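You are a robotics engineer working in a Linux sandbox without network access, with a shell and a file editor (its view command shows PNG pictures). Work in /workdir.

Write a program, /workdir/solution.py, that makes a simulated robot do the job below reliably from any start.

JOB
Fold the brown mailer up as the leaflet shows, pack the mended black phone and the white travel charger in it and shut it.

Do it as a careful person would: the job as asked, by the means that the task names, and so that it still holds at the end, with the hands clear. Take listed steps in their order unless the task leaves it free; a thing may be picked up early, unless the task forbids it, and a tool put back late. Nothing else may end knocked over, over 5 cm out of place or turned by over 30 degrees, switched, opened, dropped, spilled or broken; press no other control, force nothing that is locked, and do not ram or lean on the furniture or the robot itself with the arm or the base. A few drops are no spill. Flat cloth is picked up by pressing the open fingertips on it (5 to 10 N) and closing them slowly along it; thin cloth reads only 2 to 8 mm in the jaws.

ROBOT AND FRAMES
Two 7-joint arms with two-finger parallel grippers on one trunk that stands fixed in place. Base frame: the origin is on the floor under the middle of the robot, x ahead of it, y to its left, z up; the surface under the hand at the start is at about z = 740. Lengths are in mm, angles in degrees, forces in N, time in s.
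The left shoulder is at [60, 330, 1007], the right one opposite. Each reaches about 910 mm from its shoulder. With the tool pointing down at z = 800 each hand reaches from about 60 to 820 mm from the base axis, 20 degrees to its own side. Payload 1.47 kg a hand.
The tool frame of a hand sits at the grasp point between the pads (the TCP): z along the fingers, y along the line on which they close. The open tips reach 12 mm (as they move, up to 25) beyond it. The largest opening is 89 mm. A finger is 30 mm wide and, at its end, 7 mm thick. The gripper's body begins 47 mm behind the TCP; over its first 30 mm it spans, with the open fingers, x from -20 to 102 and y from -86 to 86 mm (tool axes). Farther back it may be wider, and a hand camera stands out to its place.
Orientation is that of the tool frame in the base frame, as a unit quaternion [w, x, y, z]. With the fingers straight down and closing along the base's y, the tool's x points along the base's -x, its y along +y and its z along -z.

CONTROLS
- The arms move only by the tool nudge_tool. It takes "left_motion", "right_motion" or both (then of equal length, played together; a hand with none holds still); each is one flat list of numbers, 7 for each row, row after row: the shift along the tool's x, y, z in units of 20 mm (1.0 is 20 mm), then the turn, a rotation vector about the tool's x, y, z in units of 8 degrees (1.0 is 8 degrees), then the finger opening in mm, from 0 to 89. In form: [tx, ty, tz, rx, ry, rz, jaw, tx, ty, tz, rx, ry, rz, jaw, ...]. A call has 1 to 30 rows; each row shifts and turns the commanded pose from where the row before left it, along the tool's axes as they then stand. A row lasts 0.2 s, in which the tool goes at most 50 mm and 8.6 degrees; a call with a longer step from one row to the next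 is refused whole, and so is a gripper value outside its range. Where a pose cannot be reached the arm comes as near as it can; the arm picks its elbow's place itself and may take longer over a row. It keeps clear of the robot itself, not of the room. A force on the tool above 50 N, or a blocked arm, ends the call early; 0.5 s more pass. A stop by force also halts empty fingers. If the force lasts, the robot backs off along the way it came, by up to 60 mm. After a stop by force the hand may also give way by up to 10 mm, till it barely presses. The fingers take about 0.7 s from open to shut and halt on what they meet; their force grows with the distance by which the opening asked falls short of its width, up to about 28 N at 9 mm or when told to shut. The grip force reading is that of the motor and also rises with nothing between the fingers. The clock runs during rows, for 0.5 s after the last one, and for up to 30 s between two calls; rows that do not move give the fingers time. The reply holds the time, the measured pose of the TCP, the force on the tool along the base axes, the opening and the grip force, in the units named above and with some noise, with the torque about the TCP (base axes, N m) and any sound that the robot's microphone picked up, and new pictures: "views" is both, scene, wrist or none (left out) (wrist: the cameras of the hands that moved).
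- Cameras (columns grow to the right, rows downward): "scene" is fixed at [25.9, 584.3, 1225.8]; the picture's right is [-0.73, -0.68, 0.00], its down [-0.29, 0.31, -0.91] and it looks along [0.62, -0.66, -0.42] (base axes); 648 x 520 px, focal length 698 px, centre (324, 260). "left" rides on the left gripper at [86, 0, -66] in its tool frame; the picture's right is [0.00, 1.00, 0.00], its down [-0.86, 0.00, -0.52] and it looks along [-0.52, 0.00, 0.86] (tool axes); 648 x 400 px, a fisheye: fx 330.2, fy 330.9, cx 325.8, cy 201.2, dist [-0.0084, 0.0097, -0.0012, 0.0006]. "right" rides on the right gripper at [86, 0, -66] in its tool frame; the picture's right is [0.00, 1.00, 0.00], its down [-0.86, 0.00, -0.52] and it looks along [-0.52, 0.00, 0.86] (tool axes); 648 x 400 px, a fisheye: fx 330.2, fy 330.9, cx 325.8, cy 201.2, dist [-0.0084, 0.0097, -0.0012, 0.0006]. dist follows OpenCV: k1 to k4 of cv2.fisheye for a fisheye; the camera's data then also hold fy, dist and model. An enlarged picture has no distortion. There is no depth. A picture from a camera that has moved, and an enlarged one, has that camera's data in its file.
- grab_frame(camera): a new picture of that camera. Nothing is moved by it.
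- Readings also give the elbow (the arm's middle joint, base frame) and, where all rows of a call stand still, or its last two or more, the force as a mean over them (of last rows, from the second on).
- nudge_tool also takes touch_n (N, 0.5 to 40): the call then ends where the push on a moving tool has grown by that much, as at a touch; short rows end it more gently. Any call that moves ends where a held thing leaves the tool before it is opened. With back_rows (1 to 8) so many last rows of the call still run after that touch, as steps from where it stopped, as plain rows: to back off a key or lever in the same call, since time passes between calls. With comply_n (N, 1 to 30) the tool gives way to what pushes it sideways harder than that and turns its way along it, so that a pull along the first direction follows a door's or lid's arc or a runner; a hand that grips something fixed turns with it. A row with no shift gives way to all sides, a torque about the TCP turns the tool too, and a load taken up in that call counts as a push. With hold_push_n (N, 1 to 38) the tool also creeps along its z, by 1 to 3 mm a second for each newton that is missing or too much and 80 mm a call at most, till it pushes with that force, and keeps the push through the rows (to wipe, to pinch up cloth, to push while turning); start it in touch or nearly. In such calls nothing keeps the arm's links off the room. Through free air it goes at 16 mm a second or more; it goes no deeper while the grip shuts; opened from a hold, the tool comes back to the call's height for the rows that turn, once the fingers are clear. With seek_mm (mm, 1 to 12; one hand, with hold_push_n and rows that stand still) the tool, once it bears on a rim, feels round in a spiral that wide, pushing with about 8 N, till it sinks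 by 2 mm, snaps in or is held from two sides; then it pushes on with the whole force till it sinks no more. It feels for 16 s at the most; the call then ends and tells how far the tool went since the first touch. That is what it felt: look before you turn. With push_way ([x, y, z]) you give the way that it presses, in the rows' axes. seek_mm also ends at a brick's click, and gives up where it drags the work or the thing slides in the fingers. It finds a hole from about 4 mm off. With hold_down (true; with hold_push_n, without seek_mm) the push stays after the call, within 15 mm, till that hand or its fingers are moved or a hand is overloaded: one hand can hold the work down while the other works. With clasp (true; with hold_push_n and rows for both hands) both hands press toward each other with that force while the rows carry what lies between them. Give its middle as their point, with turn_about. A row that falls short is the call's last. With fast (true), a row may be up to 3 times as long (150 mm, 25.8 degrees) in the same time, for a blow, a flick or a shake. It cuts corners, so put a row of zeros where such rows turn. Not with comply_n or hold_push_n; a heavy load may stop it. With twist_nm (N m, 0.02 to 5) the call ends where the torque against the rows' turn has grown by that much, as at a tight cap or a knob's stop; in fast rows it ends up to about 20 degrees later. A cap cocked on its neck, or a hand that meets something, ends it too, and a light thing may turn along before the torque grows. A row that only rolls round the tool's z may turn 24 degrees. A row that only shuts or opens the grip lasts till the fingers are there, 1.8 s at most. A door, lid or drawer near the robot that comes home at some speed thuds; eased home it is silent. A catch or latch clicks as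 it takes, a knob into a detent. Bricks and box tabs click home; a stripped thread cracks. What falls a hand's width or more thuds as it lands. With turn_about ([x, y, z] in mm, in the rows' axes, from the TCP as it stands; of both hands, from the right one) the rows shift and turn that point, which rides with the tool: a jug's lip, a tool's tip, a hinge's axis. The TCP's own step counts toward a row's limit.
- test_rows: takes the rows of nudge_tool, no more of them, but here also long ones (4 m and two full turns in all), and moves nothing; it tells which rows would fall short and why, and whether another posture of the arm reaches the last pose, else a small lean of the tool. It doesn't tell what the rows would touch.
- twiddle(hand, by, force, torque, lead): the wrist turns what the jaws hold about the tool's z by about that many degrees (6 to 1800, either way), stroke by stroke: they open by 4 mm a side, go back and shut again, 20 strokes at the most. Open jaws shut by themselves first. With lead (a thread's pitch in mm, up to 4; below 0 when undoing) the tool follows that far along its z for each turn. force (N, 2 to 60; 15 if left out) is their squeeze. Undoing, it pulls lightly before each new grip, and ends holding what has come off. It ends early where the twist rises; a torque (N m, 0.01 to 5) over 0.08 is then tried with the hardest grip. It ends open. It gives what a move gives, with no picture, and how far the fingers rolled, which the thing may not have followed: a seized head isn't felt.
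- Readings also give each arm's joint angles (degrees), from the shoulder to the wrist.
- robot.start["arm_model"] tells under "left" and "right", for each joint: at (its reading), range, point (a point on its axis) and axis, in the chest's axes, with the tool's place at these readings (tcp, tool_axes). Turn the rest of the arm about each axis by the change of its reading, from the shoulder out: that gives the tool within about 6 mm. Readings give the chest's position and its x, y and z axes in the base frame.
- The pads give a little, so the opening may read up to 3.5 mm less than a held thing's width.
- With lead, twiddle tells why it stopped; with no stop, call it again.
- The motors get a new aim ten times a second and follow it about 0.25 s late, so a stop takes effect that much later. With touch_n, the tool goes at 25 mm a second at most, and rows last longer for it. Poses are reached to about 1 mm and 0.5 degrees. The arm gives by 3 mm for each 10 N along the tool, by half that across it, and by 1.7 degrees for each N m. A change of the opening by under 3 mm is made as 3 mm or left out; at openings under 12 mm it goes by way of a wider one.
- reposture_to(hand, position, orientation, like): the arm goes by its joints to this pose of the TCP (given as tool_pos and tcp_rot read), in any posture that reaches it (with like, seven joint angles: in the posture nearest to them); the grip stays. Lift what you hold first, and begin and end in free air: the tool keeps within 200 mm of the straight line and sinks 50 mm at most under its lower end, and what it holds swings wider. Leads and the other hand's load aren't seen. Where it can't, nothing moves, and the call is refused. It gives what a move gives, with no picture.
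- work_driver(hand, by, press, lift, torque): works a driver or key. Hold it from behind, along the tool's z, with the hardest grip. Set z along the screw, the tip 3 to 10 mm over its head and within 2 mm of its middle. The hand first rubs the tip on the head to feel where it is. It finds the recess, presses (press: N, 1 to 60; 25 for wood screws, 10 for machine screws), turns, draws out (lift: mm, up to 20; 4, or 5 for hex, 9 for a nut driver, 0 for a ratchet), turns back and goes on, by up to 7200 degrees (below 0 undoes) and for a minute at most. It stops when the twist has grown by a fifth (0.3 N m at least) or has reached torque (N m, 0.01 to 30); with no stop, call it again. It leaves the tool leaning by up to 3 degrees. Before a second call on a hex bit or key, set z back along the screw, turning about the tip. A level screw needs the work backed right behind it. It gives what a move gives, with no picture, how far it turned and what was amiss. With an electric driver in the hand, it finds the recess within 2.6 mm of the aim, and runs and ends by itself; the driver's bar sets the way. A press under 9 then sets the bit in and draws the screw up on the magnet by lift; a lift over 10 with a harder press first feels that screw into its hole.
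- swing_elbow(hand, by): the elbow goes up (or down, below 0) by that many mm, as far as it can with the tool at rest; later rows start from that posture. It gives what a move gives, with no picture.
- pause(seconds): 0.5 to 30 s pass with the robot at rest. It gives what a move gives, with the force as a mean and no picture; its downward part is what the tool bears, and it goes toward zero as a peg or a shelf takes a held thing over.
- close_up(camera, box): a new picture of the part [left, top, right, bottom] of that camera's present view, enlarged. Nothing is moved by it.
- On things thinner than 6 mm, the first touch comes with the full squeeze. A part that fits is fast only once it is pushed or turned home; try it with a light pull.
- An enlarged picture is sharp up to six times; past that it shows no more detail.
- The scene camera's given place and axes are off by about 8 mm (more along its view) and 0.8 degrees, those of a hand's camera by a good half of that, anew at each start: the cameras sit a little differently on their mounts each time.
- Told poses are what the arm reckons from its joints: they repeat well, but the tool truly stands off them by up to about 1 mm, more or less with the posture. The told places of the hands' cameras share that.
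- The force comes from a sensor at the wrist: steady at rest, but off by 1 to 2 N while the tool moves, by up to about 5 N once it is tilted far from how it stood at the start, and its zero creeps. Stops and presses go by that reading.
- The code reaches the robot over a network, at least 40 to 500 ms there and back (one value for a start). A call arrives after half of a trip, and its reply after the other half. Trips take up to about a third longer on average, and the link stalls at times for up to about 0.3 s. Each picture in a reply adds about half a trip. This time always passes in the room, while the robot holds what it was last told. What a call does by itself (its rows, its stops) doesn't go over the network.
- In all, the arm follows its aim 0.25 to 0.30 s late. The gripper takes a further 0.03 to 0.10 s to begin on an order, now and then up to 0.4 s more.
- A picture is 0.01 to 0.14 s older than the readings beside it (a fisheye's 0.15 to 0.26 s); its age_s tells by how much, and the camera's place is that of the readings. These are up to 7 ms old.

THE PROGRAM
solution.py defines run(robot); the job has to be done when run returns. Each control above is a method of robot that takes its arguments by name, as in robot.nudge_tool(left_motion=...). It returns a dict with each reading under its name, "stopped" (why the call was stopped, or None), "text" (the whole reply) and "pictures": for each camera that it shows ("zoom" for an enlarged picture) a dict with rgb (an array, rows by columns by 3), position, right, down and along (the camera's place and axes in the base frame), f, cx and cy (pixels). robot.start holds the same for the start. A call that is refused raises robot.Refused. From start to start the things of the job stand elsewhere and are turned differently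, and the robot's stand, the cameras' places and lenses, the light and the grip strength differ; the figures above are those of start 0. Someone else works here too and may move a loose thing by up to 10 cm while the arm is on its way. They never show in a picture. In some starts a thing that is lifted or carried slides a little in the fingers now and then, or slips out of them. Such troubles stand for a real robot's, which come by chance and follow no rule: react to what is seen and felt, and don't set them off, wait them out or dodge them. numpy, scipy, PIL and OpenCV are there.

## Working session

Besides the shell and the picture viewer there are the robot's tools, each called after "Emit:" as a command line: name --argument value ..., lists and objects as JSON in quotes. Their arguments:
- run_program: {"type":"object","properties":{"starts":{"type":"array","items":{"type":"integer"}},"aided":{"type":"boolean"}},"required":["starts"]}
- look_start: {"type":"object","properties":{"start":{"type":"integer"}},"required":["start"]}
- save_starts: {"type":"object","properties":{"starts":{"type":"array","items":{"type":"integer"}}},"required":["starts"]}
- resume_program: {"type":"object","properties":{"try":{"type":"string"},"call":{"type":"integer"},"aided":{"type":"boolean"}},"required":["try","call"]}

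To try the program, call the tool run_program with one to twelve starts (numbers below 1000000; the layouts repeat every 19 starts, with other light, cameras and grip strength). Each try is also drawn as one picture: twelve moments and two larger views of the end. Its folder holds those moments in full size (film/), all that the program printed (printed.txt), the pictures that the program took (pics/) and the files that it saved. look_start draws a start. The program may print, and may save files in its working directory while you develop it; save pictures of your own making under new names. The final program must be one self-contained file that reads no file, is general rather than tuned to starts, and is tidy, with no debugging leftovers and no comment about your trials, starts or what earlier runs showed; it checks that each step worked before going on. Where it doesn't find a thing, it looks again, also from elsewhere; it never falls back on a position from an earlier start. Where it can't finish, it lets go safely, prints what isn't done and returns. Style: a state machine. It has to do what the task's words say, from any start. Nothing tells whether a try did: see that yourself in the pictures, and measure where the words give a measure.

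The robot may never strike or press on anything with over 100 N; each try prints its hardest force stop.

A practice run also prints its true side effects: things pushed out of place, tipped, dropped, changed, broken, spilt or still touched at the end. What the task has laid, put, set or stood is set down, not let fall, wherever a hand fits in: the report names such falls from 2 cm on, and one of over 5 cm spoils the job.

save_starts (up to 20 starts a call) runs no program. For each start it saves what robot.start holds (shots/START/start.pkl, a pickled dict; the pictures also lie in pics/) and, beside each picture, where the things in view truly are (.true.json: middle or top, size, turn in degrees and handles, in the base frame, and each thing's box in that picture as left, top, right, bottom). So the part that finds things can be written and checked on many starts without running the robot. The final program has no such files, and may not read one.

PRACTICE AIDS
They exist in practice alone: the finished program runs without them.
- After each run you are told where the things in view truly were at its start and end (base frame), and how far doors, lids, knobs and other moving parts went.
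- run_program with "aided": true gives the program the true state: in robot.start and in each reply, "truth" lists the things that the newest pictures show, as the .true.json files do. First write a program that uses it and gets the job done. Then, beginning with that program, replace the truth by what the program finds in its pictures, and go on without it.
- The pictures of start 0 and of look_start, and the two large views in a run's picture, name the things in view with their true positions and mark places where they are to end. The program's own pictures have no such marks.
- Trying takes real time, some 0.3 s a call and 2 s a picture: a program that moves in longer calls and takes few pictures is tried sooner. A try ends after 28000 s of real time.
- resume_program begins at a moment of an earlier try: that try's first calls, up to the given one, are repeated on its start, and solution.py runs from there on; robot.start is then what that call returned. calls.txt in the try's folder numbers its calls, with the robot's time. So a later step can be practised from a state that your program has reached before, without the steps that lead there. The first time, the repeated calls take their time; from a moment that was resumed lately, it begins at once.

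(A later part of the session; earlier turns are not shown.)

Emit:
resume_program --try "034_start11" --call 235 --aided true

```text
start 11: the program ran to its end; ended at 576 s after 72 calls; force stops 0; side effects: none; picture: runs/035_start11/film.png
truly, at the start (base frame, mm): brown mailer middle [493.0, -6.0, 741.0], turned -90.0 degrees; mended black phone middle [528.0, -349.0, 748.0], turned -25.0 degrees; brown mailer inside top [497.0, -6.0, 743.0], turned -90.0 degrees; white travel charger middle [544.0, 284.0, 751.0], turned 104.0 degrees; brown mailer right back ear middle [573.0, -113.0, 741.0], turned to 0.0 degrees (shut 90.0, open 0.0); brown mailer right inner wall middle [492.0, -191.0, 741.0], turned to -0.0 degrees (shut 90.0, open 0.0); brown mailer right lid wing middle [655.0, -106.0, 741.0], turned to 0.0 degrees (shut 90.0, open 0.0); brown mailer right wall top middle [492.0, -158.0, 741.0], turned to -0.0 degrees (shut 90.0, open 0.0); brown mailer right outer wall middle [492.0, -125.0, 741.0], turned to -0.0 degrees (shut 90.0, open 0.0); brown mailer left front ear middle [413.0, 102.0, 741.0], turned to -0.0 degrees (shut 90.0, open 0.0); brown mailer lid middle [655.0, -6.0, 741.0], turned to -0.0 degrees (shut 90.0, open 0.0); brown mailer back wall middle [575.0, -6.0, 741.0], turned to -0.0 degrees (shut 90.0, open 0.0); brown mailer left outer wall middle [494.0, 114.0, 741.0], turned to -0.0 degrees (shut 90.0, open 0.0); brown mailer front wall middle [411.0, -5.0, 741.0], turned to 0.0 degrees (shut 90.0, open 0.0); brown mailer right front ear middle [412.0, -113.0, 741.0], turned to -0.0 degrees (shut 90.0, open 0.0); brown mailer left wall top middle [494.0, 147.0, 741.0], turned to -0.0 degrees (shut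 90.0, open 0.0)
truly, at the end (base frame, mm): brown mailer middle [443.0, 1.0, 741.0], turned 92.0 degrees; mended black phone middle [441.0, 2.0, 751.0], turned 2.0 degrees; brown mailer inside top [439.0, 1.0, 743.0], turned 92.0 degrees; white travel charger middle [444.0, -1.0, 770.0], turned -178.0 degrees; brown mailer lid middle [443.0, 1.0, 801.0], turned to 90.1 degrees (shut 90.0, open 0.0); brown mailer tuck flap middle [492.0, 3.0, 773.0], turned to 89.5 degrees (shut 90.0, open 0.0); brown mailer front wall middle [495.0, 3.0, 772.0], turned to 89.1 degrees (shut 90.0, open 0.0); brown mailer left wall top middle [446.0, -84.0, 803.0], turned to 89.0 degrees (shut 90.0, open 0.0); brown mailer right wall top middle [440.0, 86.0, 802.0], turned to 90.5 degrees (shut 90.0, open 0.0); brown mailer left lid wing middle [445.0, -75.0, 779.0], turned to 91.8 degrees (shut 90.0, open 0.0); brown mailer right lid wing middle [439.0, 77.0, 779.0], turned to 92.8 degrees (shut 90.0, open 0.0); brown mailer left front ear middle [475.0, -83.0, 771.0], turned to 89.4 degrees (shut 90.0, open 0.0); brown mailer left inner wall middle [446.0, -80.0, 773.0], turned to 90.4 degrees (shut 90.0, open 0.0); brown mailer right inner wall middle [440.0, 82.0, 773.0], turned to 88.9 degrees (shut 90.0, open 0.0); brown mailer back wall middle [392.0, -1.0, 772.0], turned to 91.2 degrees (shut 90.0, open 0.0); brown mailer left outer wall middle [446.0, -87.0, 772.0], turned to 89.5 degrees (shut 90.0, open 0.0)
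truly, parts that move: brown mailer right back ear turns from 90 (shut) to 0 (open) degrees: 0 at the start, 0 to 89.7 on the way, 89.4 at the end; brown mailer right inner wall turns from 90 (shut) to 0 (open) degrees: -0 at the start, -0 to 109.4 on the way, 88.9 at the end; brown mailer right lid wing turns from 90 (shut) to 0 (open) degrees: 0 at the start, -0.5 to 160.8 on the way, 92.8 at the end; brown mailer right wall top turns from 90 (shut) to 0 (open) degrees: -0 at the start, -0 to 98.9 on the way, 90.5 at the end; brown mailer right outer wall turns from 90 (shut) to 0 (open) degrees: -0 at the start, -0 to 90.2 on the way, 89.5 at the end; brown mailer left front ear turns from 90 (shut) to 0 (open) degrees: -0 at the start, -0 to 90 on the way, 89.4 at the end; brown mailer lid turns from 90 (shut) to 0 (open) degrees: -0 at the start, -13.8 to 91.4 on the way, 90.1 at the end; brown mailer back wall turns from 90 (shut) to 0 (open) degrees: -0 at the start, -0 to 91.3 on the way, 91.2 at the end
0, 0.0, 742.0] 92.0 0 lid=-7
    2 box [433.0, 1.0, 743.0] 91.0 1 lid=-3 rlw=26
[525]  | l tip[111.1  68.6 105.8] F[1.1 2.8 0. ] w48.8 | r tip[  0.7 -51.5  37.6] F[-0.4 -1.8 -0.1] w3.3
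    3 box [433.0, -1.0, 742.0] 92.0 1 rlw=61
[526]  | l tip[ 96.6  53.9 108.8] F[ 3.1  1.6 -0.6] w51.4 | r tip[  1.  -51.3  37.6] F[-1.9 -0.7 -0.3] w3.0
    4 box [433.0, -1.0, 742.0] 92.0 0 rlw=103
[528]  | l tip[ 74.3  51.  109.2] F[2.9 2.  0.1] w51.4 | r tip[  1.1 -51.3  37.5] F[-1.8 -0.6 -0.2] w3.3
    5 box [433.0, -1.0, 742.0] 92.0 0 lid=-7 rlw=125
[529]  | l tip[ 60.7  49.  109.9] F[2.7 1.3 0.6] w41.4 | r tip[  1.4 -51.2  37.6] F[-1.9  0.1 -0.2] w3.3
    6 box [433.0, -1.0, 742.0] 92.0 0 lid=-9 rlw=142
[530]  | l tip[ 49.7  51.6 109.5] F[2.  0.3 0.9] w30.0 | r tip[  1.4 -51.2  37.7] F[-1.3  0.6 -0.3] w3.3
    7 box [433.0, -1.0, 742.0] 92.0 0 rlw=161
[532]  | l tip[ 44.5  55.8 108.5] F[1.8 0.  0.8] w18.1 | r tip[  1.2 -51.2  37.6] F[-1.2  1.  -0.2] w3.3
    rest box [433.0, 0.0, 742.0] 92.0 0 rlw=93
== shut t=541
    (-12, 0, 19, 37) box [433.0, 0.0, 741.0] 92.0 0 lid=-6 tf=118
[552]  | r tip[  0.5  50.9 145.6] F[ 0.2 -0.   1.3] w37.4
    (5, 0, 19, 36) box [434.0, 0.0, 742.0] 92.0 0 lid=3 tf=121
[554]  | r tip[  0.4  27.9 141.5] F[-0.5  0.7  0. ] w34.8
    (20, 0, 19, 36) box [434.0, -1.0, 741.0] 92.0 0 lid=18
[556]  | r tip[  0.1   8.3 133.2] F[0.3 1.2 2.1] w34.8
    (30, 8, 24, 37) box [434.0, 0.0, 741.0] 92.0 0 lid=26
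[558]  | r tip[  1.2  -2.2 122.8] F[1.3 1.  3.5] w37.7
    (40, 15, 28, 37) box [434.0, 0.0, 741.0] 92.0 0 lid=36
[559]  | r tip[  0.7 -10.3 112.2] F[0.9 0.7 3.8] w37.7
    (48, 20, 30, 37) box [434.0, 0.0, 741.0] 92.0 0 lid=43
[560]  | r tip[  0.7 -15.6 103.4] F[0.6 0.7 3.5] w37.4
    (55, 25, 32, 37) box [434.0, -1.0, 741.0] 92.0 0 lid=51
[561]  | r tip[  0.6 -19.7  95.2] F[0.8 0.2 3.7] w37.7
    (66, 30, 34, 37) box [434.0, -1.0, 741.0] 92.0 0 lid=62 tf=119
[562]  | r tip[  0.3 -23.7  81.6] F[ 0.5 -0.9  3.8] w37.4
    (72, 45, 32, 50) box [437.0, 1.0, 741.0] 92.0 0 lid=67 tf=105
[564]  | r tip[  1.1 -34.3  74.5] F[1.7 0.8 2.6] w50.3
    (80, 65, 28, 55) box [441.0, 1.0, 741.0] 92.0 0 lid=75 tf=102
[565]  | r tip[  0.7 -45.4  70.7] F[1.1 0.6 1.6] w54.8
    (88, 83, 24, 55) box [443.0, 1.0, 741.0] 92.0 0 lid=84 tf=95
[566]  | r tip[  0.5 -51.4  65.7] F[1.1 1.2 2.6] w54.8
     box [443.0, 1.0, 741.0] 92.0 0 lid=91 tf=89
[568]  | r tip[  0.5 -52.3  57.8] F[-1.2  2.6  9.1] w55.5
     box [443.0, 1.0, 741.0] 92.0 0 
     box [443.0, 1.0, 741.0] 92.0 0
```

View /workdir/runs/035_start11/film.png

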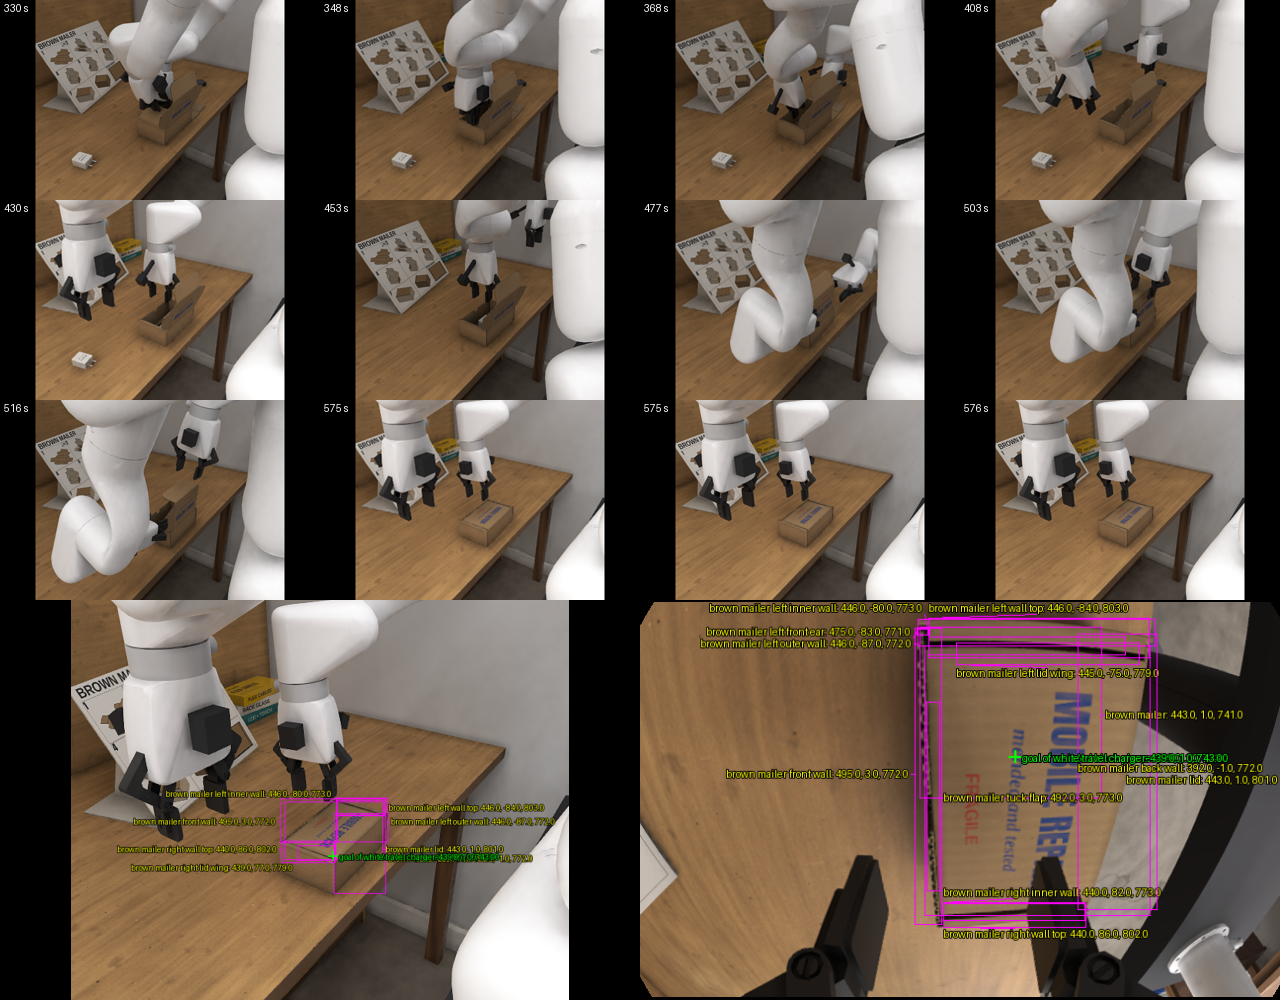

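```bash
cd /workdir/runs/035_start11; head -c 6000 printed.txt; ls pics | tail -30
```

```text
== lid_flaps t=453
clamp 3.3
     box [435.0, 1.0, 741.0] 93.0 0 bw=90 lbe=89 lwt=89 rbe=89 rfe=89 riw=88 row=90 rwt=91 tf=28
[470]  | l tip[ 62.4  63.3 119.4] F[0.8 0.3 2.4] w3.3 | r tip[-143.7  105.1   98.5] F[-0.1  1.5  0.8] w45.9
    left [  -2.    8.    7.  152.   92.   73. -159.]
    right [ -11.    7.   -2.  159.   78.   78. -166.]
    2 box [438.0, 4.0, 742.0] 95.0 0 liw=90 llw=20 low=90 rlw=3
[474]  | l tip[ 63.1  52.  119.4] F[ 0.7 -1.2  4.2] w3.3 | r tip[-112.5   72.8  107.4] F[-0.2  2.8  0.1] w48.8
    3 box [437.0, 4.0, 742.0] 95.0 0 llw=53
[476]  | l tip[ 63.5  51.9 119.4] F[ 2.8 -0.3  4.6] w3.3 | r tip[-96.4  57.5 109.6] F[-2.4  2.6 -0.5] w51.4
    4 box [436.0, 3.0, 742.0] 94.0 0 lfe=89 llw=95
[477]  | l tip[ 63.3  51.8 119.3] F[2.9 0.2 4.9] w3.3 | r tip[-75.3  49.7 110.4] F[-2.5  1.7  0.1] w51.4
    5 box [434.0, 3.0, 741.0] 93.0 0 llw=120 rlw=1
[478]  | l tip[ 62.6  51.6 119.3] F[2.8 0.6 5.4] w3.0 | r tip[-61.8  43.1 110.5] F[-1.8  1.3  0.5] w42.2
    6 box [432.0, 1.0, 741.0] 92.0 0 llw=140
[479]  | l tip[ 62.6  51.  119.2] F[2.6 1.5 5.6] w3.3 | r tip[-49.7  42.5 110.4] F[-2.   0.7  0.6] w30.0
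    7 box [432.0, 1.0, 741.0] 92.0 0 llw=159
[481]  | l tip[ 62.5  50.7 119.2] F[2.7 1.7 4.4] w3.3 | r tip[-44.8  47.  109.7] F[-1.   0.4  0.9] w18.5
    rest box [432.0, 1.0, 741.0] 92.0 0 llw=92
   >> ELBOW [-55.1, -439.9, 1259.0]
    right [ 46. -15.  12. 132.  -9.  56. 153.]
    2 box [432.0, 1.0, 741.0] 92.0 0 fw=90
[500]  | l tip[ 62.3  51.  119.2] F[0.5 1.2 4.3] w3.0 | r tip[ 11.2  72.5 195.1] F[-0.3  0.1 -0.3] w48.8
    3 box [432.0, 1.0, 741.0] 92.0 0 tf=46
[502]  | l tip[ 62.3  50.5 119.2] F[0.2 0.4 4.3] w3.0 | r tip[ 11.5  57.  181. ] F[0.8 1.5 2.1] w52.2
    4 box [432.0, 1.0, 741.0] 92.0 0 tf=79
[503]  | l tip[ 62.3  50.6 119.2] F[-0.2  0.3  3.8] w3.0 | r tip[ 11.5  47.5 163.1] F[0.6 0.2 4.5] w52.2
    5 box [432.0, 1.0, 741.0] 92.0 0 tf=106
[504]  | l tip[ 62.3  50.7 119.2] F[0.  0.2 4. ] w3.3 | r tip[ 10.7  43.1 149.9] F[1.4 0.5 4.7] w42.5
    6 box [432.0, 0.0, 741.0] 92.0 0 tf=134
[506]  | l tip[ 62.7  50.8 119.2] F[0.5 1.4 4.4] w3.0 | r tip[ 10.3  41.8 137.2] F[-0.1 -0.9  3.9] w30.0
    7 box [431.0, 0.0, 741.0] 92.0 0 tf=153
[507]  | l tip[ 62.6  50.8 119.1] F[0.9 2.4 4.4] w3.3 | r tip[ 10.1  44.3 131.3] F[-0.6 -2.6  3.8] w18.9
    rest box [431.0, 0.0, 741.0] 92.0 0 tf=89
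== last_wing t=516
pinch 3.0
     box [432.0, 0.0, 742.0] 92.0 0 lid=-7
    2 box [433.0, 1.0, 743.0] 91.0 1 lid=-3 rlw=26
[525]  | l tip[111.1  68.6 105.8] F[1.1 2.8 0. ] w48.8 | r tip[  0.7 -51.5  37.6] F[-0.4 -1.8 -0.1] w3.3
    3 box [433.0, -1.0, 742.0] 92.0 1 rlw=61
[526]  | l tip[ 96.6  53.9 108.8] F[ 3.1  1.6 -0.6] w51.4 | r tip[  1.  -51.3  37.6] F[-1.9 -0.7 -0.3] w3.0
    4 box [433.0, -1.0, 742.0] 92.0 0 rlw=103
[528]  | l tip[ 74.3  51.  109.2] F[2.9 2.  0.1] w51.4 | r tip[  1.1 -51.3  37.5] F[-1.8 -0.6 -0.2] w3.3
    5 box [433.0, -1.0, 742.0] 92.0 0 lid=-7 rlw=125
[529]  | l tip[ 60.7  49.  109.9] F[2.7 1.3 0.6] w41.4 | r tip[  1.4 -51.2  37.6] F[-1.9  0.1 -0.2] w3.3
    6 box [433.0, -1.0, 742.0] 92.0 0 lid=-9 rlw=142
[530]  | l tip[ 49.7  51.6 109.5] F[2.  0.3 0.9] w30.0 | r tip[  1.4 -51.2  37.7] F[-1.3  0.6 -0.3] w3.3
    7 box [433.0, -1.0, 742.0] 92.0 0 rlw=161
[532]  | l tip[ 44.5  55.8 108.5] F[1.8 0.  0.8] w18.1 | r tip[  1.2 -51.2  37.6] F[-1.2  1.  -0.2] w3.3
    rest box [433.0, 0.0, 742.0] 92.0 0 rlw=93
== shut t=541
    (-12, 0, 19, 37) box [433.0, 0.0, 741.0] 92.0 0 lid=-6 tf=118
[552]  | r tip[  0.5  50.9 145.6] F[ 0.2 -0.   1.3] w37.4
    (5, 0, 19, 36) box [434.0, 0.0, 742.0] 92.0 0 lid=3 tf=121
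[554]  | r tip[  0.4  27.9 141.5] F[-0.5  0.7  0. ] w34.8
    (20, 0, 19, 36) box [434.0, -1.0, 741.0] 92.0 0 lid=18
[556]  | r tip[  0.1   8.3 133.2] F[0.3 1.2 2.1] w34.8
    (30, 8, 24, 37) box [434.0, 0.0, 741.0] 92.0 0 lid=26
[558]  | r tip[  1.2  -2.2 122.8] F[1.3 1.  3.5] w37.7
    (40, 15, 28, 37) box [434.0, 0.0, 741.0] 92.0 0 lid=36
[559]  | r tip[  0.7 -10.3 112.2] F[0.9 0.7 3.8] w37.7
    (48, 20, 30, 37) box [434.0, 0.0, 741.0] 92.0 0 lid=43
[560]  | r tip[  0.7 -15.6 103.4] F[0.6 0.7 3.5] w37.4
    (55, 25, 32, 37) box [434.0, -1.0, 741.0] 92.0 0 lid=51
[561]  | r tip[  0.6 -19.7  95.2] F[0.8 0.2 3.7] w37.7
    (66, 30, 34, 37) box [434.0, -1.0, 741.0] 92.0 0 lid=62 tf=119
[562]  | r tip[  0.3 -23.7  81.6] F[ 0.5 -0.9  3.8] w37.4
    (72, 45, 32, 50) box [437.0, 1.0, 741.0] 92.0 0 lid=67 tf=105
[564]  | r tip[  1.1 -34.3  74.5] F[1.7 0.8 2.6] w50.3
    (80, 65, 28, 55) box [441.0, 1.0, 741.0] 92.0 0 lid=75 tf=102
[565]  | r tip[  0.7 -45.4  70.7] F[1.1 0.6 1.6] w54.8
    (88, 83, 24, 55) box [443.0, 1.0, 741.0] 92.0 0 lid=84 tf=95
[566]  | r tip[  0.5 -51.4  65.7] F[1.1 1.2 2.6] w54.8
     box [443.0, 1.0, 741.0] 92.0 0 lid=91 tf=89
[568]  | r tip[  0.5 -52.3  57.8] F[-1.2  2.6  9.1] w55.5
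     box [443.0, 1.0, 741.0] 92.0 0 
     box [443.0, 1.0, 741.0] 92.0 0 
334_scene.json
334_scene.png
339_right.json
339_right.png
340_right.json
340_right.png
341_right.json
341_right.png
342_right.json
342_right.png
343_right.json
343_right.png
344_right.json
344_right.png
345_right.json
345_right.png
346_right.json
346_right.png
347_right.json
347_right.png
348_right.json
348_right.png
349_right.json
349_right.png
351_right.json
351_right.png
353_right.json
353_right.png
356_scene.json
356_scene.png
```

```bash
cd /workdir; cat dev/geo.py; cat dev/clr.py; ls shots/0 shots/0/pics; python3 -c "
import cv2,numpy as np
rows=[]
for s in (0,3,6,9,14,18):
    ims=[cv2.imread(f'shots/{s}/pics/000_{c}.png') for c in ('left','right','scene')]
    ims[2]=cv2.resize(ims[2],(498,400))
    rows.append(np.hstack(ims))
cv2.imwrite('/tmp/m1.png',np.vstack(rows[:3])); cv2.imwrite('/tmp/m2.png',np.vstack(rows[3:]))
"
```

```text
exec(open('/workdir/dev/xlib.py').read()); exec(open('/workdir/dev/kin.py').read())
import cv2, pickle, itertools
from scipy.spatial import ConvexHull
def project(cam,P):
    d=P-np.array(cam['position']); x=d@np.array(cam['right']); y=d@np.array(cam['down']); z=d@np.array(cam['along'])
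    if cam.get('model')=='fisheye':
        r=np.hypot(x,y)+1e-9; th=np.arctan2(r,z); k=cam['dist']; t=th*(1+k[0]*th**2+k[1]*th**4+k[2]*th**6+k[3]*th**8)
        return np.stack([cam['cx']+cam['f']*t*x/r, cam['cy']+cam['fy']*t*y/r],-1)
    return np.stack([cam['cx']+cam['f']*x/z, cam['cy']+cam['f']*y/z],-1)
def prism(yz, x0, x1): return np.array([(x, y, z) for x in (x0, x1) for y, z in yz], float)
def cuboid(c, h): return np.array([np.array(c) + np.array(s) * h for s in itertools.product((-1, 1), repeat=3)], float)
def bar(a, b, r, x):
    a, b = np.array(a, float), np.array(b, float); d = unit(b - a); n = np.array([-d[1], d[0]])
    return prism([a - d * r * .7 + n * r * .7, a - d * r * .7 - n * r * .7, a + n * r, a - n * r, b + n * r, b - n * r, b + d * r * .7 + n * r * .7, b + d * r * .7 - n * r * .7], -x, x)
def gripper(w):
    t = tip(w); h = w / 2; parts = {}
    for s in (1, -1):
        m = np.array([1, s, 1])
        parts['pad%d' % s] = prism([(h, t), (h + 4, t), (h + 7, t - 3), (h + 7, t - 38), (h, t - 38)], -15, 15) * m
        parts['fing%d' % s] = prism([(h + 6, t - 8), (h + 12, t - 12), (h + 14, t - 34), (h + 32, t - 57), (h + 32, t - 65), (h + 24, t - 67), (h + 4, t - 48), (h + 1, t - 38)], -10, 10) * m
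        parts['outer%d' % s] = bar((35, -91), (h + 26, t - 61), 10, 9) * m
        parts['inner%d' % s] = bar((20, -76), (h + 11, t - 46), 6, 16) * m
    parts['body'] = np.vstack([cuboid((0, 0, -49), A(18, 40, 2)), cuboid((0, 0, -70), A(22, 50, 2)), cuboid((0, 0, -125), A(30, 42, 2))])
    ring = np.array([(40 * cosd(a), 40 * sind(a)) for a in range(0, 360, 30)])
    parts['wrist'] = np.array([(x, y, z) for x, y in ring for z in (-125, -290)])
    parts['cam'] = cuboid((0, 0, 0), A(12, 13, 12)) @ rot(Y, -31).T + A(92, 0, -76)
    parts['strut'] = np.vstack([cuboid((30, 0, -122), A(4, 5, 4)), cuboid((88, 0, -80), A(4, 5, 4))])
    parts['rear'] = cuboid((-45, 0, -105), A(10, 20, 18))
    return parts
def draw(im, cam, pts, col, k=1):
    uv = project(cam, pts) * k
    cv2.polylines(im, [cv2.convexHull(uv.astype(np.float32)).astype(np.int32)], True, col, 1, cv2.LINE_AA)
exec(open('/workdir/dev/core.py').read())
import itertools
from scipy.spatial import ConvexHull, cKDTree
from scipy.optimize import nnls
A=vec
def prism(yz, x0, x1): return np.array([(x, y, z) for x in (x0, x1) for y, z in yz], float)
def cuboid(c, h): return np.array([np.array(c) + np.array(s) * h for s in itertools.product((-1, 1), repeat=3)], float)
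def bar(a, b, r, x):
    a, b = np.array(a, float), np.array(b, float); d = unit(b - a); n = np.array([-d[1], d[0]])
    return prism([a - d * r * .7 + n * r * .7, a - d * r * .7 - n * r * .7, a + n * r, a - n * r, b + n * r, b - n * r, b + d * r * .7 + n * r * .7, b + d * r * .7 - n * r * .7], -x, x)
def gripper(P):
    w=P.jaw; t = tip_reach(w); h = w / 2; parts = {}
    for s in (1, -1):
        m = np.array([1, s, 1])
        parts['pad%d' % s] = prism([(h, t), (h + 4, t), (h + 7, t - 3), (h + 7, t - 38), (h, t - 38)], -15, 15) * m
        parts['fing%d' % s] = prism([(h + 6, t - 8), (h + 12, t - 12), (h + 14, t - 34), (h + 32, t - 57), (h + 32, t - 65), (h + 24, t - 67), (h + 4, t - 48), (h + 1, t - 38)], -10, 10) * m
        parts['outer%d' % s] = bar((35, -91), (h + 26, t - 61), 10, 9) * m
        parts['inner%d' % s] = bar((20, -76), (h + 11, t - 46), 6, 16) * m
    parts['body'] = np.vstack([cuboid((0, 0, -49), A(20, 52, 2)), cuboid((0, 0, -70), A(22, 54, 2)), cuboid((0, 0, -125), A(30, 42, 2))])
    ring = np.array([(40 * cosd(a), 40 * sind(a)) for a in range(0, 360, 30)])
    parts['wrist'] = np.array([(x, y, z) for x, y in ring for z in (-125, -290)])
    parts['cam'] = cuboid((0, 0, 0), A(12, 13, 12)) @ rot(Y, -31).T + A(92, 0, -76)
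    parts['strut'] = np.vstack([cuboid((30, 0, -122), A(4, 5, 4)), cuboid((88, 0, -80), A(4, 5, 4))])
    parts['rear'] = cuboid((-45, 0, -105), A(10, 20, 18))
    return {k: v @ P.R.T + P.p for k, v in parts.items()}
def dist(a, b):
    ca=a.mean(0); a=a-ca; b=b-ca
    M=np.vstack([np.c_[a.T,-b.T], 1e3*np.r_[np.ones(len(a)),np.zeros(len(b))], 1e3*np.r_[np.zeros(len(a)),np.ones(len(b))]])
    x,r=nnls(M,np.r_[0,0,0,1e3,1e3],maxiter=2000); return np.linalg.norm(M[:3]@x)
def gap(G, Hh, n=2):
    out=sorted((dist(a,b),i,j) for i,a in G.items() for j,b in Hh.items())
    return ' '.join(f'{i}/{j}:{d:.1f}' for d,i,j in out[:n])
def mailer(bw=0,fw=0,lid=0,tf=0,e=0,ow=0,top=0,iw=0,wing=0,fe=None):
    P={}
    def slab(xy,T):
        p=np.array([(x,y,z) for x,y in xy for z in (0,3)],float)
        for (pt,ax,a) in T[::-1]:
            c=vec(*pt,1.5); p=(p-c)@rot(ax,a).T+c
        return p
    rect=lambda u0,u1,v0,v1:[(u0,v0),(u1,v0),(u1,v1),(u0,v1)]
    Tb=[((0,51.5),X,bw)];Tf=[((0,-51.5),-X,fw)];Tl=Tb+[((0,112.5),X,lid)]
    P['bw']=slab(rect(-85,85,51.5,112.5),Tb);P['fw']=slab(rect(-85,85,-112.5,-51.5),Tf);P['lid']=slab(rect(-77,77,112.5,212),Tl)
    P['tf']=slab([(-73,212),(73,212),(73,250),(57,268),(-57,268),(-73,250)],Tl+[((0,212),X,tf)])
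    for s,n in((1,'+'),(-1,'-')):
        m=lambda xy,w=1:[(s*x,w*y) for x,y in xy]
        ear=[(85,111),(107,109.5),(132,95),(132,58.5),(129,55),(85,55)]
        P['be'+n]=slab(m(ear),Tb+[((85*s,0),-s*Y,e)]);P['fe'+n]=slab(m(ear,-1),Tf+[((85*s,0),-s*Y,e if fe is None else fe)])
        P['wing'+n]=slab(m([(77,115),(100,123),(118,140),(129.5,158),(129.5,188),(77,206)]),Tl+[((77*s,0),-s*Y,wing)])
        T=[((88.3*s,0),-s*Y,ow)];P['ow'+n]=slab(m(rect(88.3,149.5,-53,53)),T)
        T=T+[((149.5*s,0),-s*Y,top)];P['top'+n]=slab(m(rect(149.5,156,-50,50)),T)
        T=T+[((156*s,0),-s*Y,iw)];P['iw'+n]=slab(m([(156,-50),(215,-46),(215,46),(156,50)]),T)
    return P
def on_arc(angle, r, off=0.0, u=0.0): return vec(u, r * cosd(angle) + off * sind(angle), 1.5 + r * sind(angle) - off * cosd(angle))
def pad(F, at, tilt, cam, jaw=40): return F.pose(at, lean(tilt, Y), cam, jaw, side=Y, by=jaw / 2)
B=Frame((0,0,0),0)
shots/0:
pics
start.pkl

shots/0/pics:
000_left.json
000_left.png
000_left.true.json
000_right.json
000_right.png
000_right.true.json
000_scene.json
000_scene.png
000_scene.true.json
```

View /tmp/m1.png

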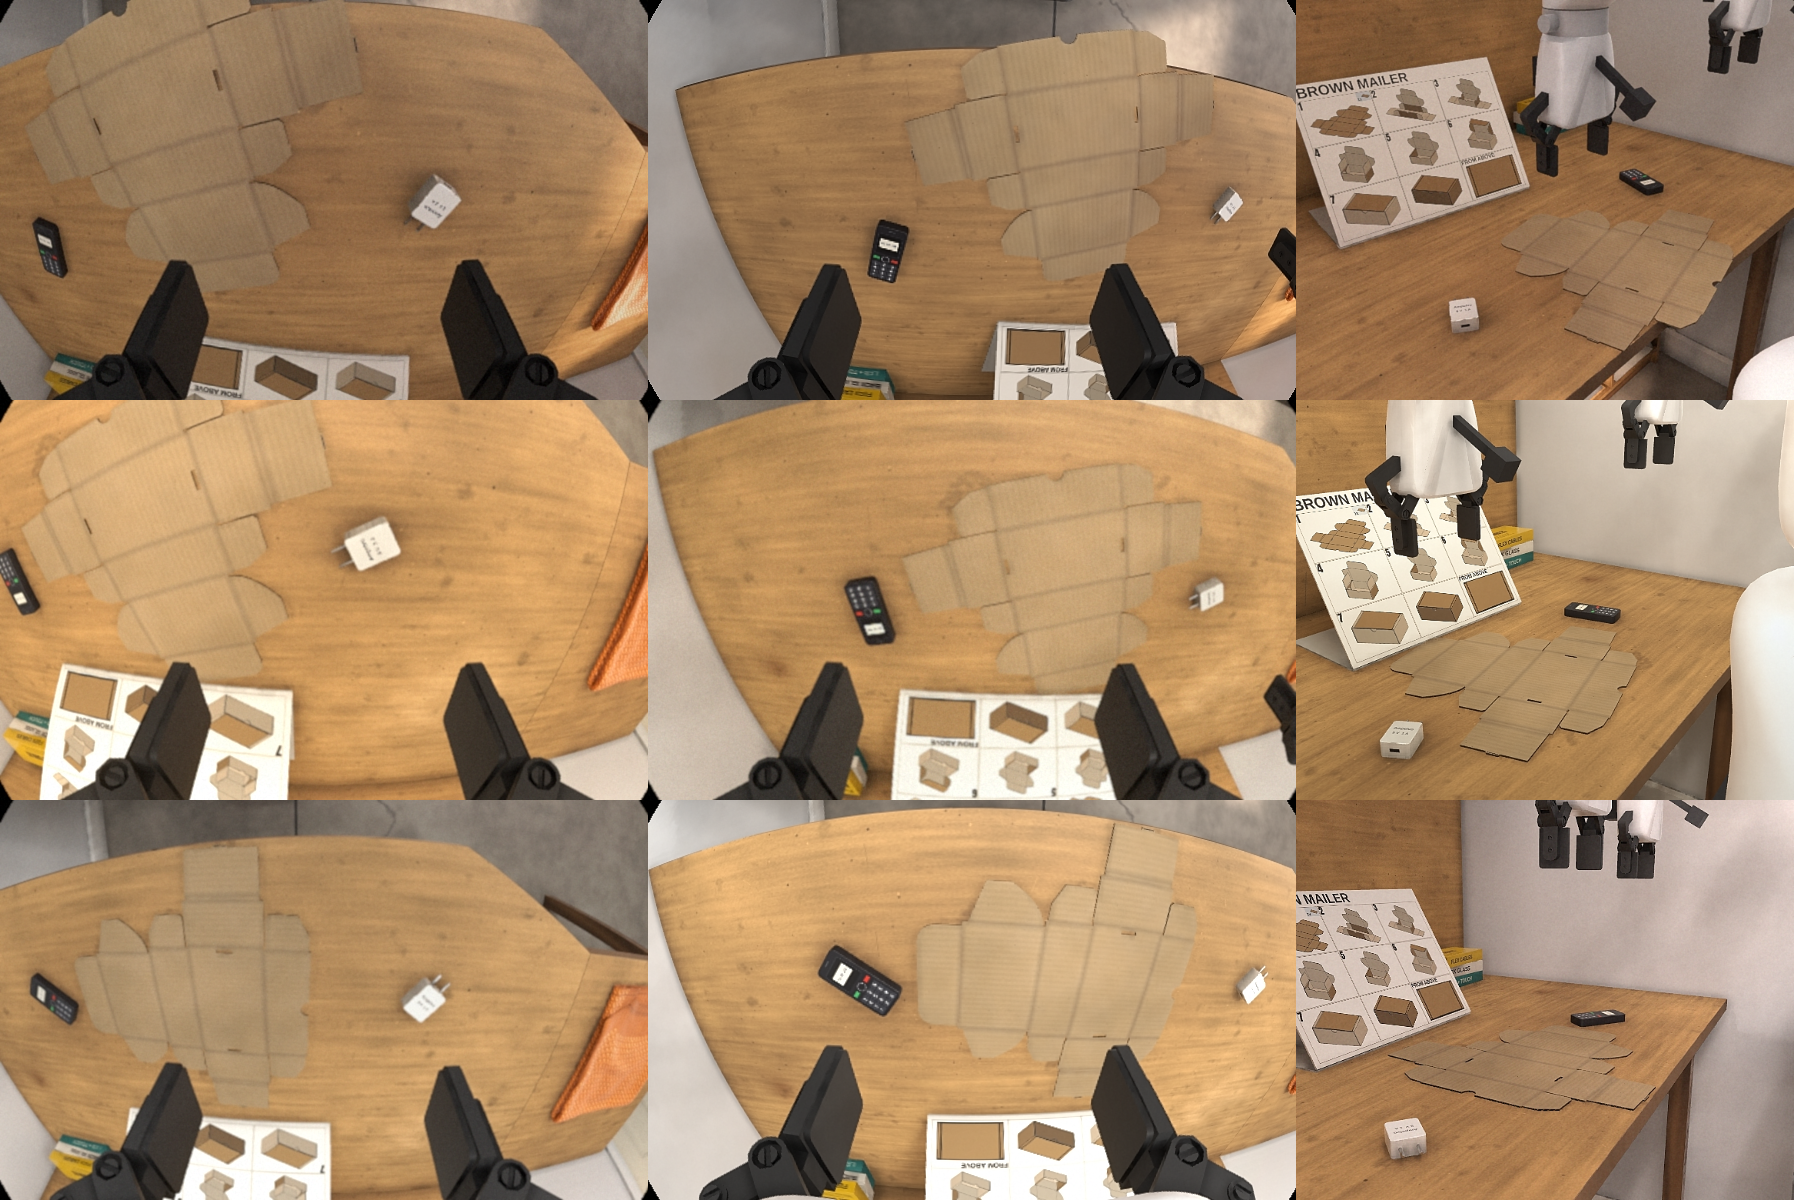

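View /tmp/m2.png

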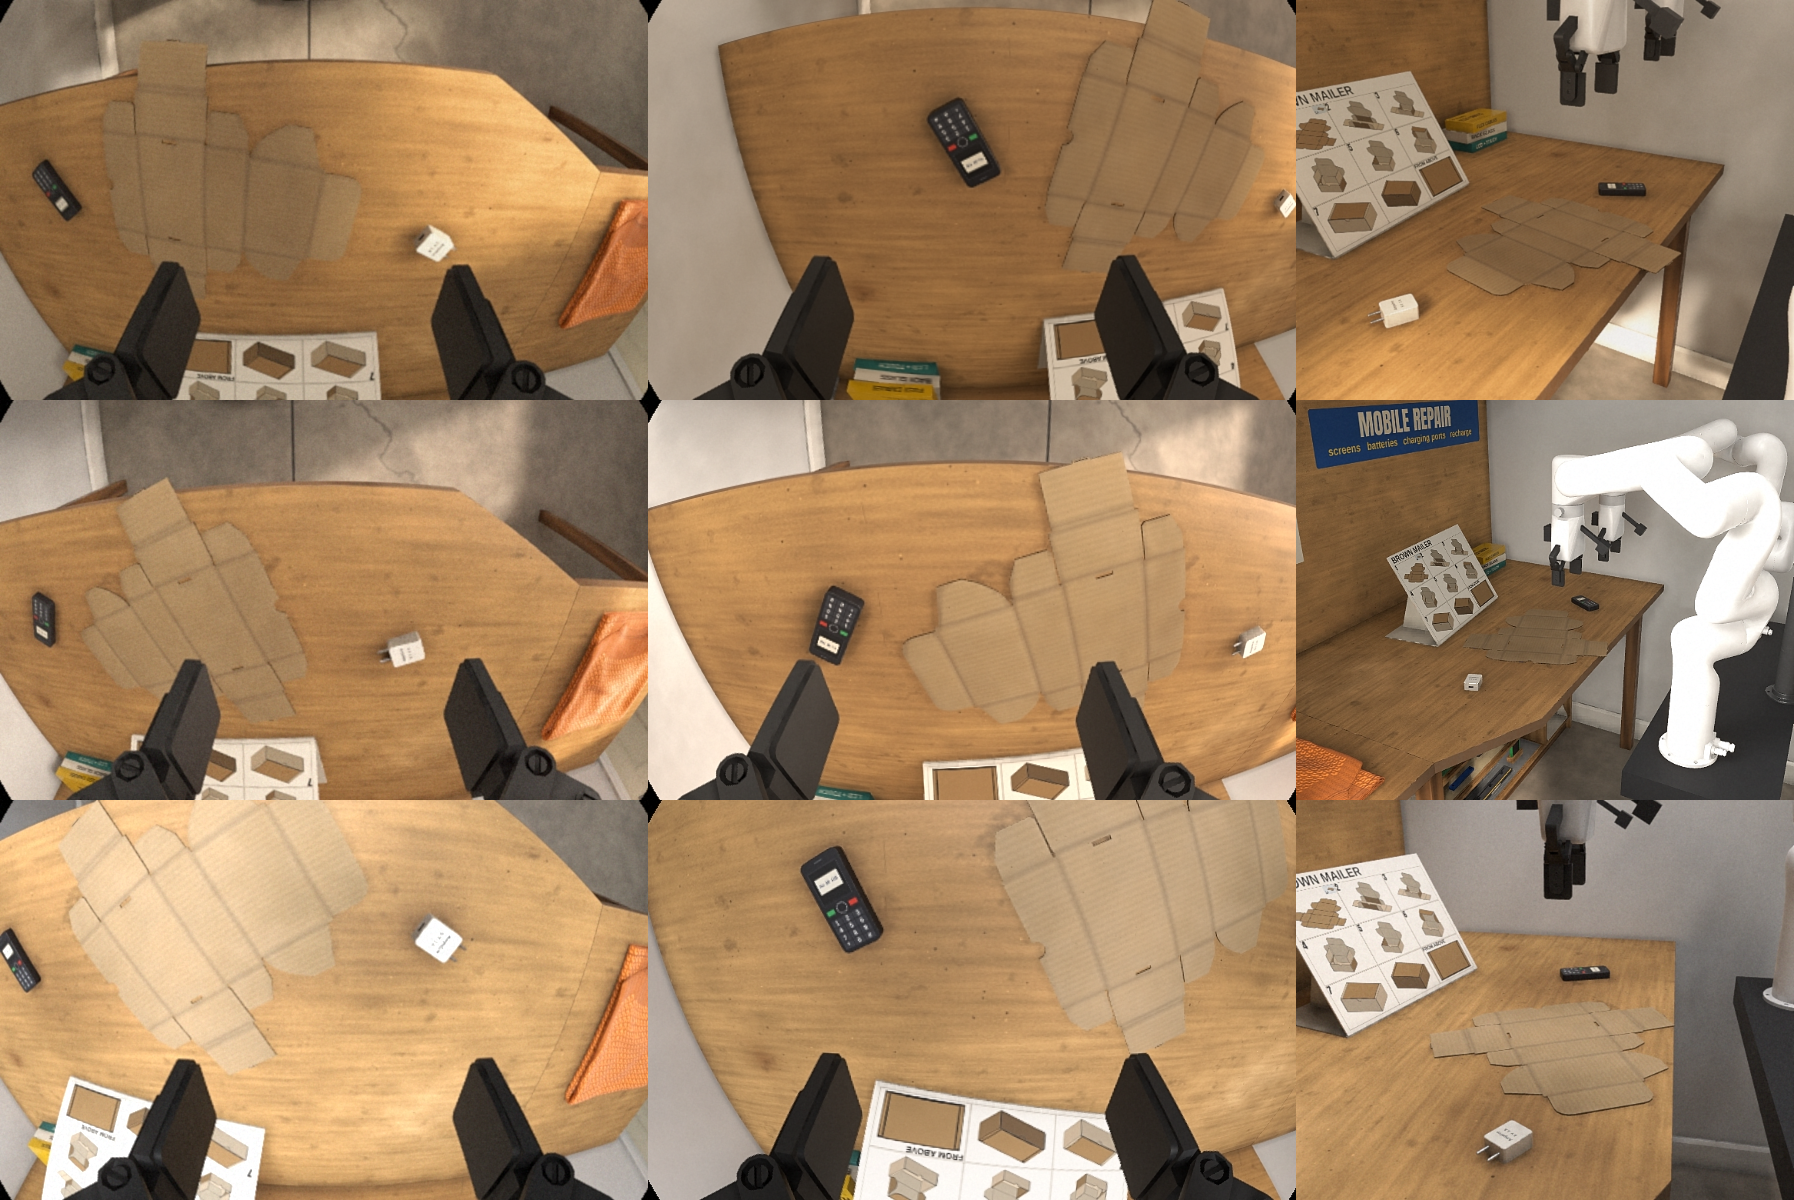

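```bash
cd /workdir; cat > /tmp/c.py <<'E'
import cv2,numpy as np,sys,glob
def chroma(im):
    f=cv2.GaussianBlur(im.astype(np.float32),(0,0),1.0)+4
    c=np.log(f[...,0]/f[...,2])
    m=np.median(c)
    return cv2.applyColorMap(np.clip((c-m)*300+100,0,255).astype(np.uint8),cv2.COLORMAP_TURBO)
fs=['shots/9/pics/000_left.png','shots/18/pics/000_left.png']
a=sorted(glob.glob('runs/03[2-4]_start11/pics/*_right.png'))
print(len(a), a[:3], a[-3:])
fs+=[a[len(a)//3],a[-1]]
rows=[np.hstack([cv2.imread(f),chroma(cv2.imread(f))]) for f in fs]
cv2.imwrite('/tmp/m1.png',np.vstack(rows))
E
python3 /tmp/c.py; cat shots/0/pics/000_left.json
```

```text
6 ['runs/034_start11/pics/239_right.png', 'runs/034_start11/pics/246_right.png', 'runs/034_start11/pics/252_right.png'] ['runs/034_start11/pics/263_right.png', 'runs/034_start11/pics/265_right.png', 'runs/034_start11/pics/268_right.png']
{"position": [365.8, 94.9, 1053.0], "right": [-0.0023, 1.0, -0.0008], "down": [0.8562, 0.0024, 0.5166], "along": [0.5166, 0.0006, -0.8562], "f": 330.2, "cx": 325.8, "cy": 201.2, "fy": 330.9, "dist": [-0.0084, 0.0097, -0.0012, 0.0006], "model": "fisheye", "age_s": 0.19}
```

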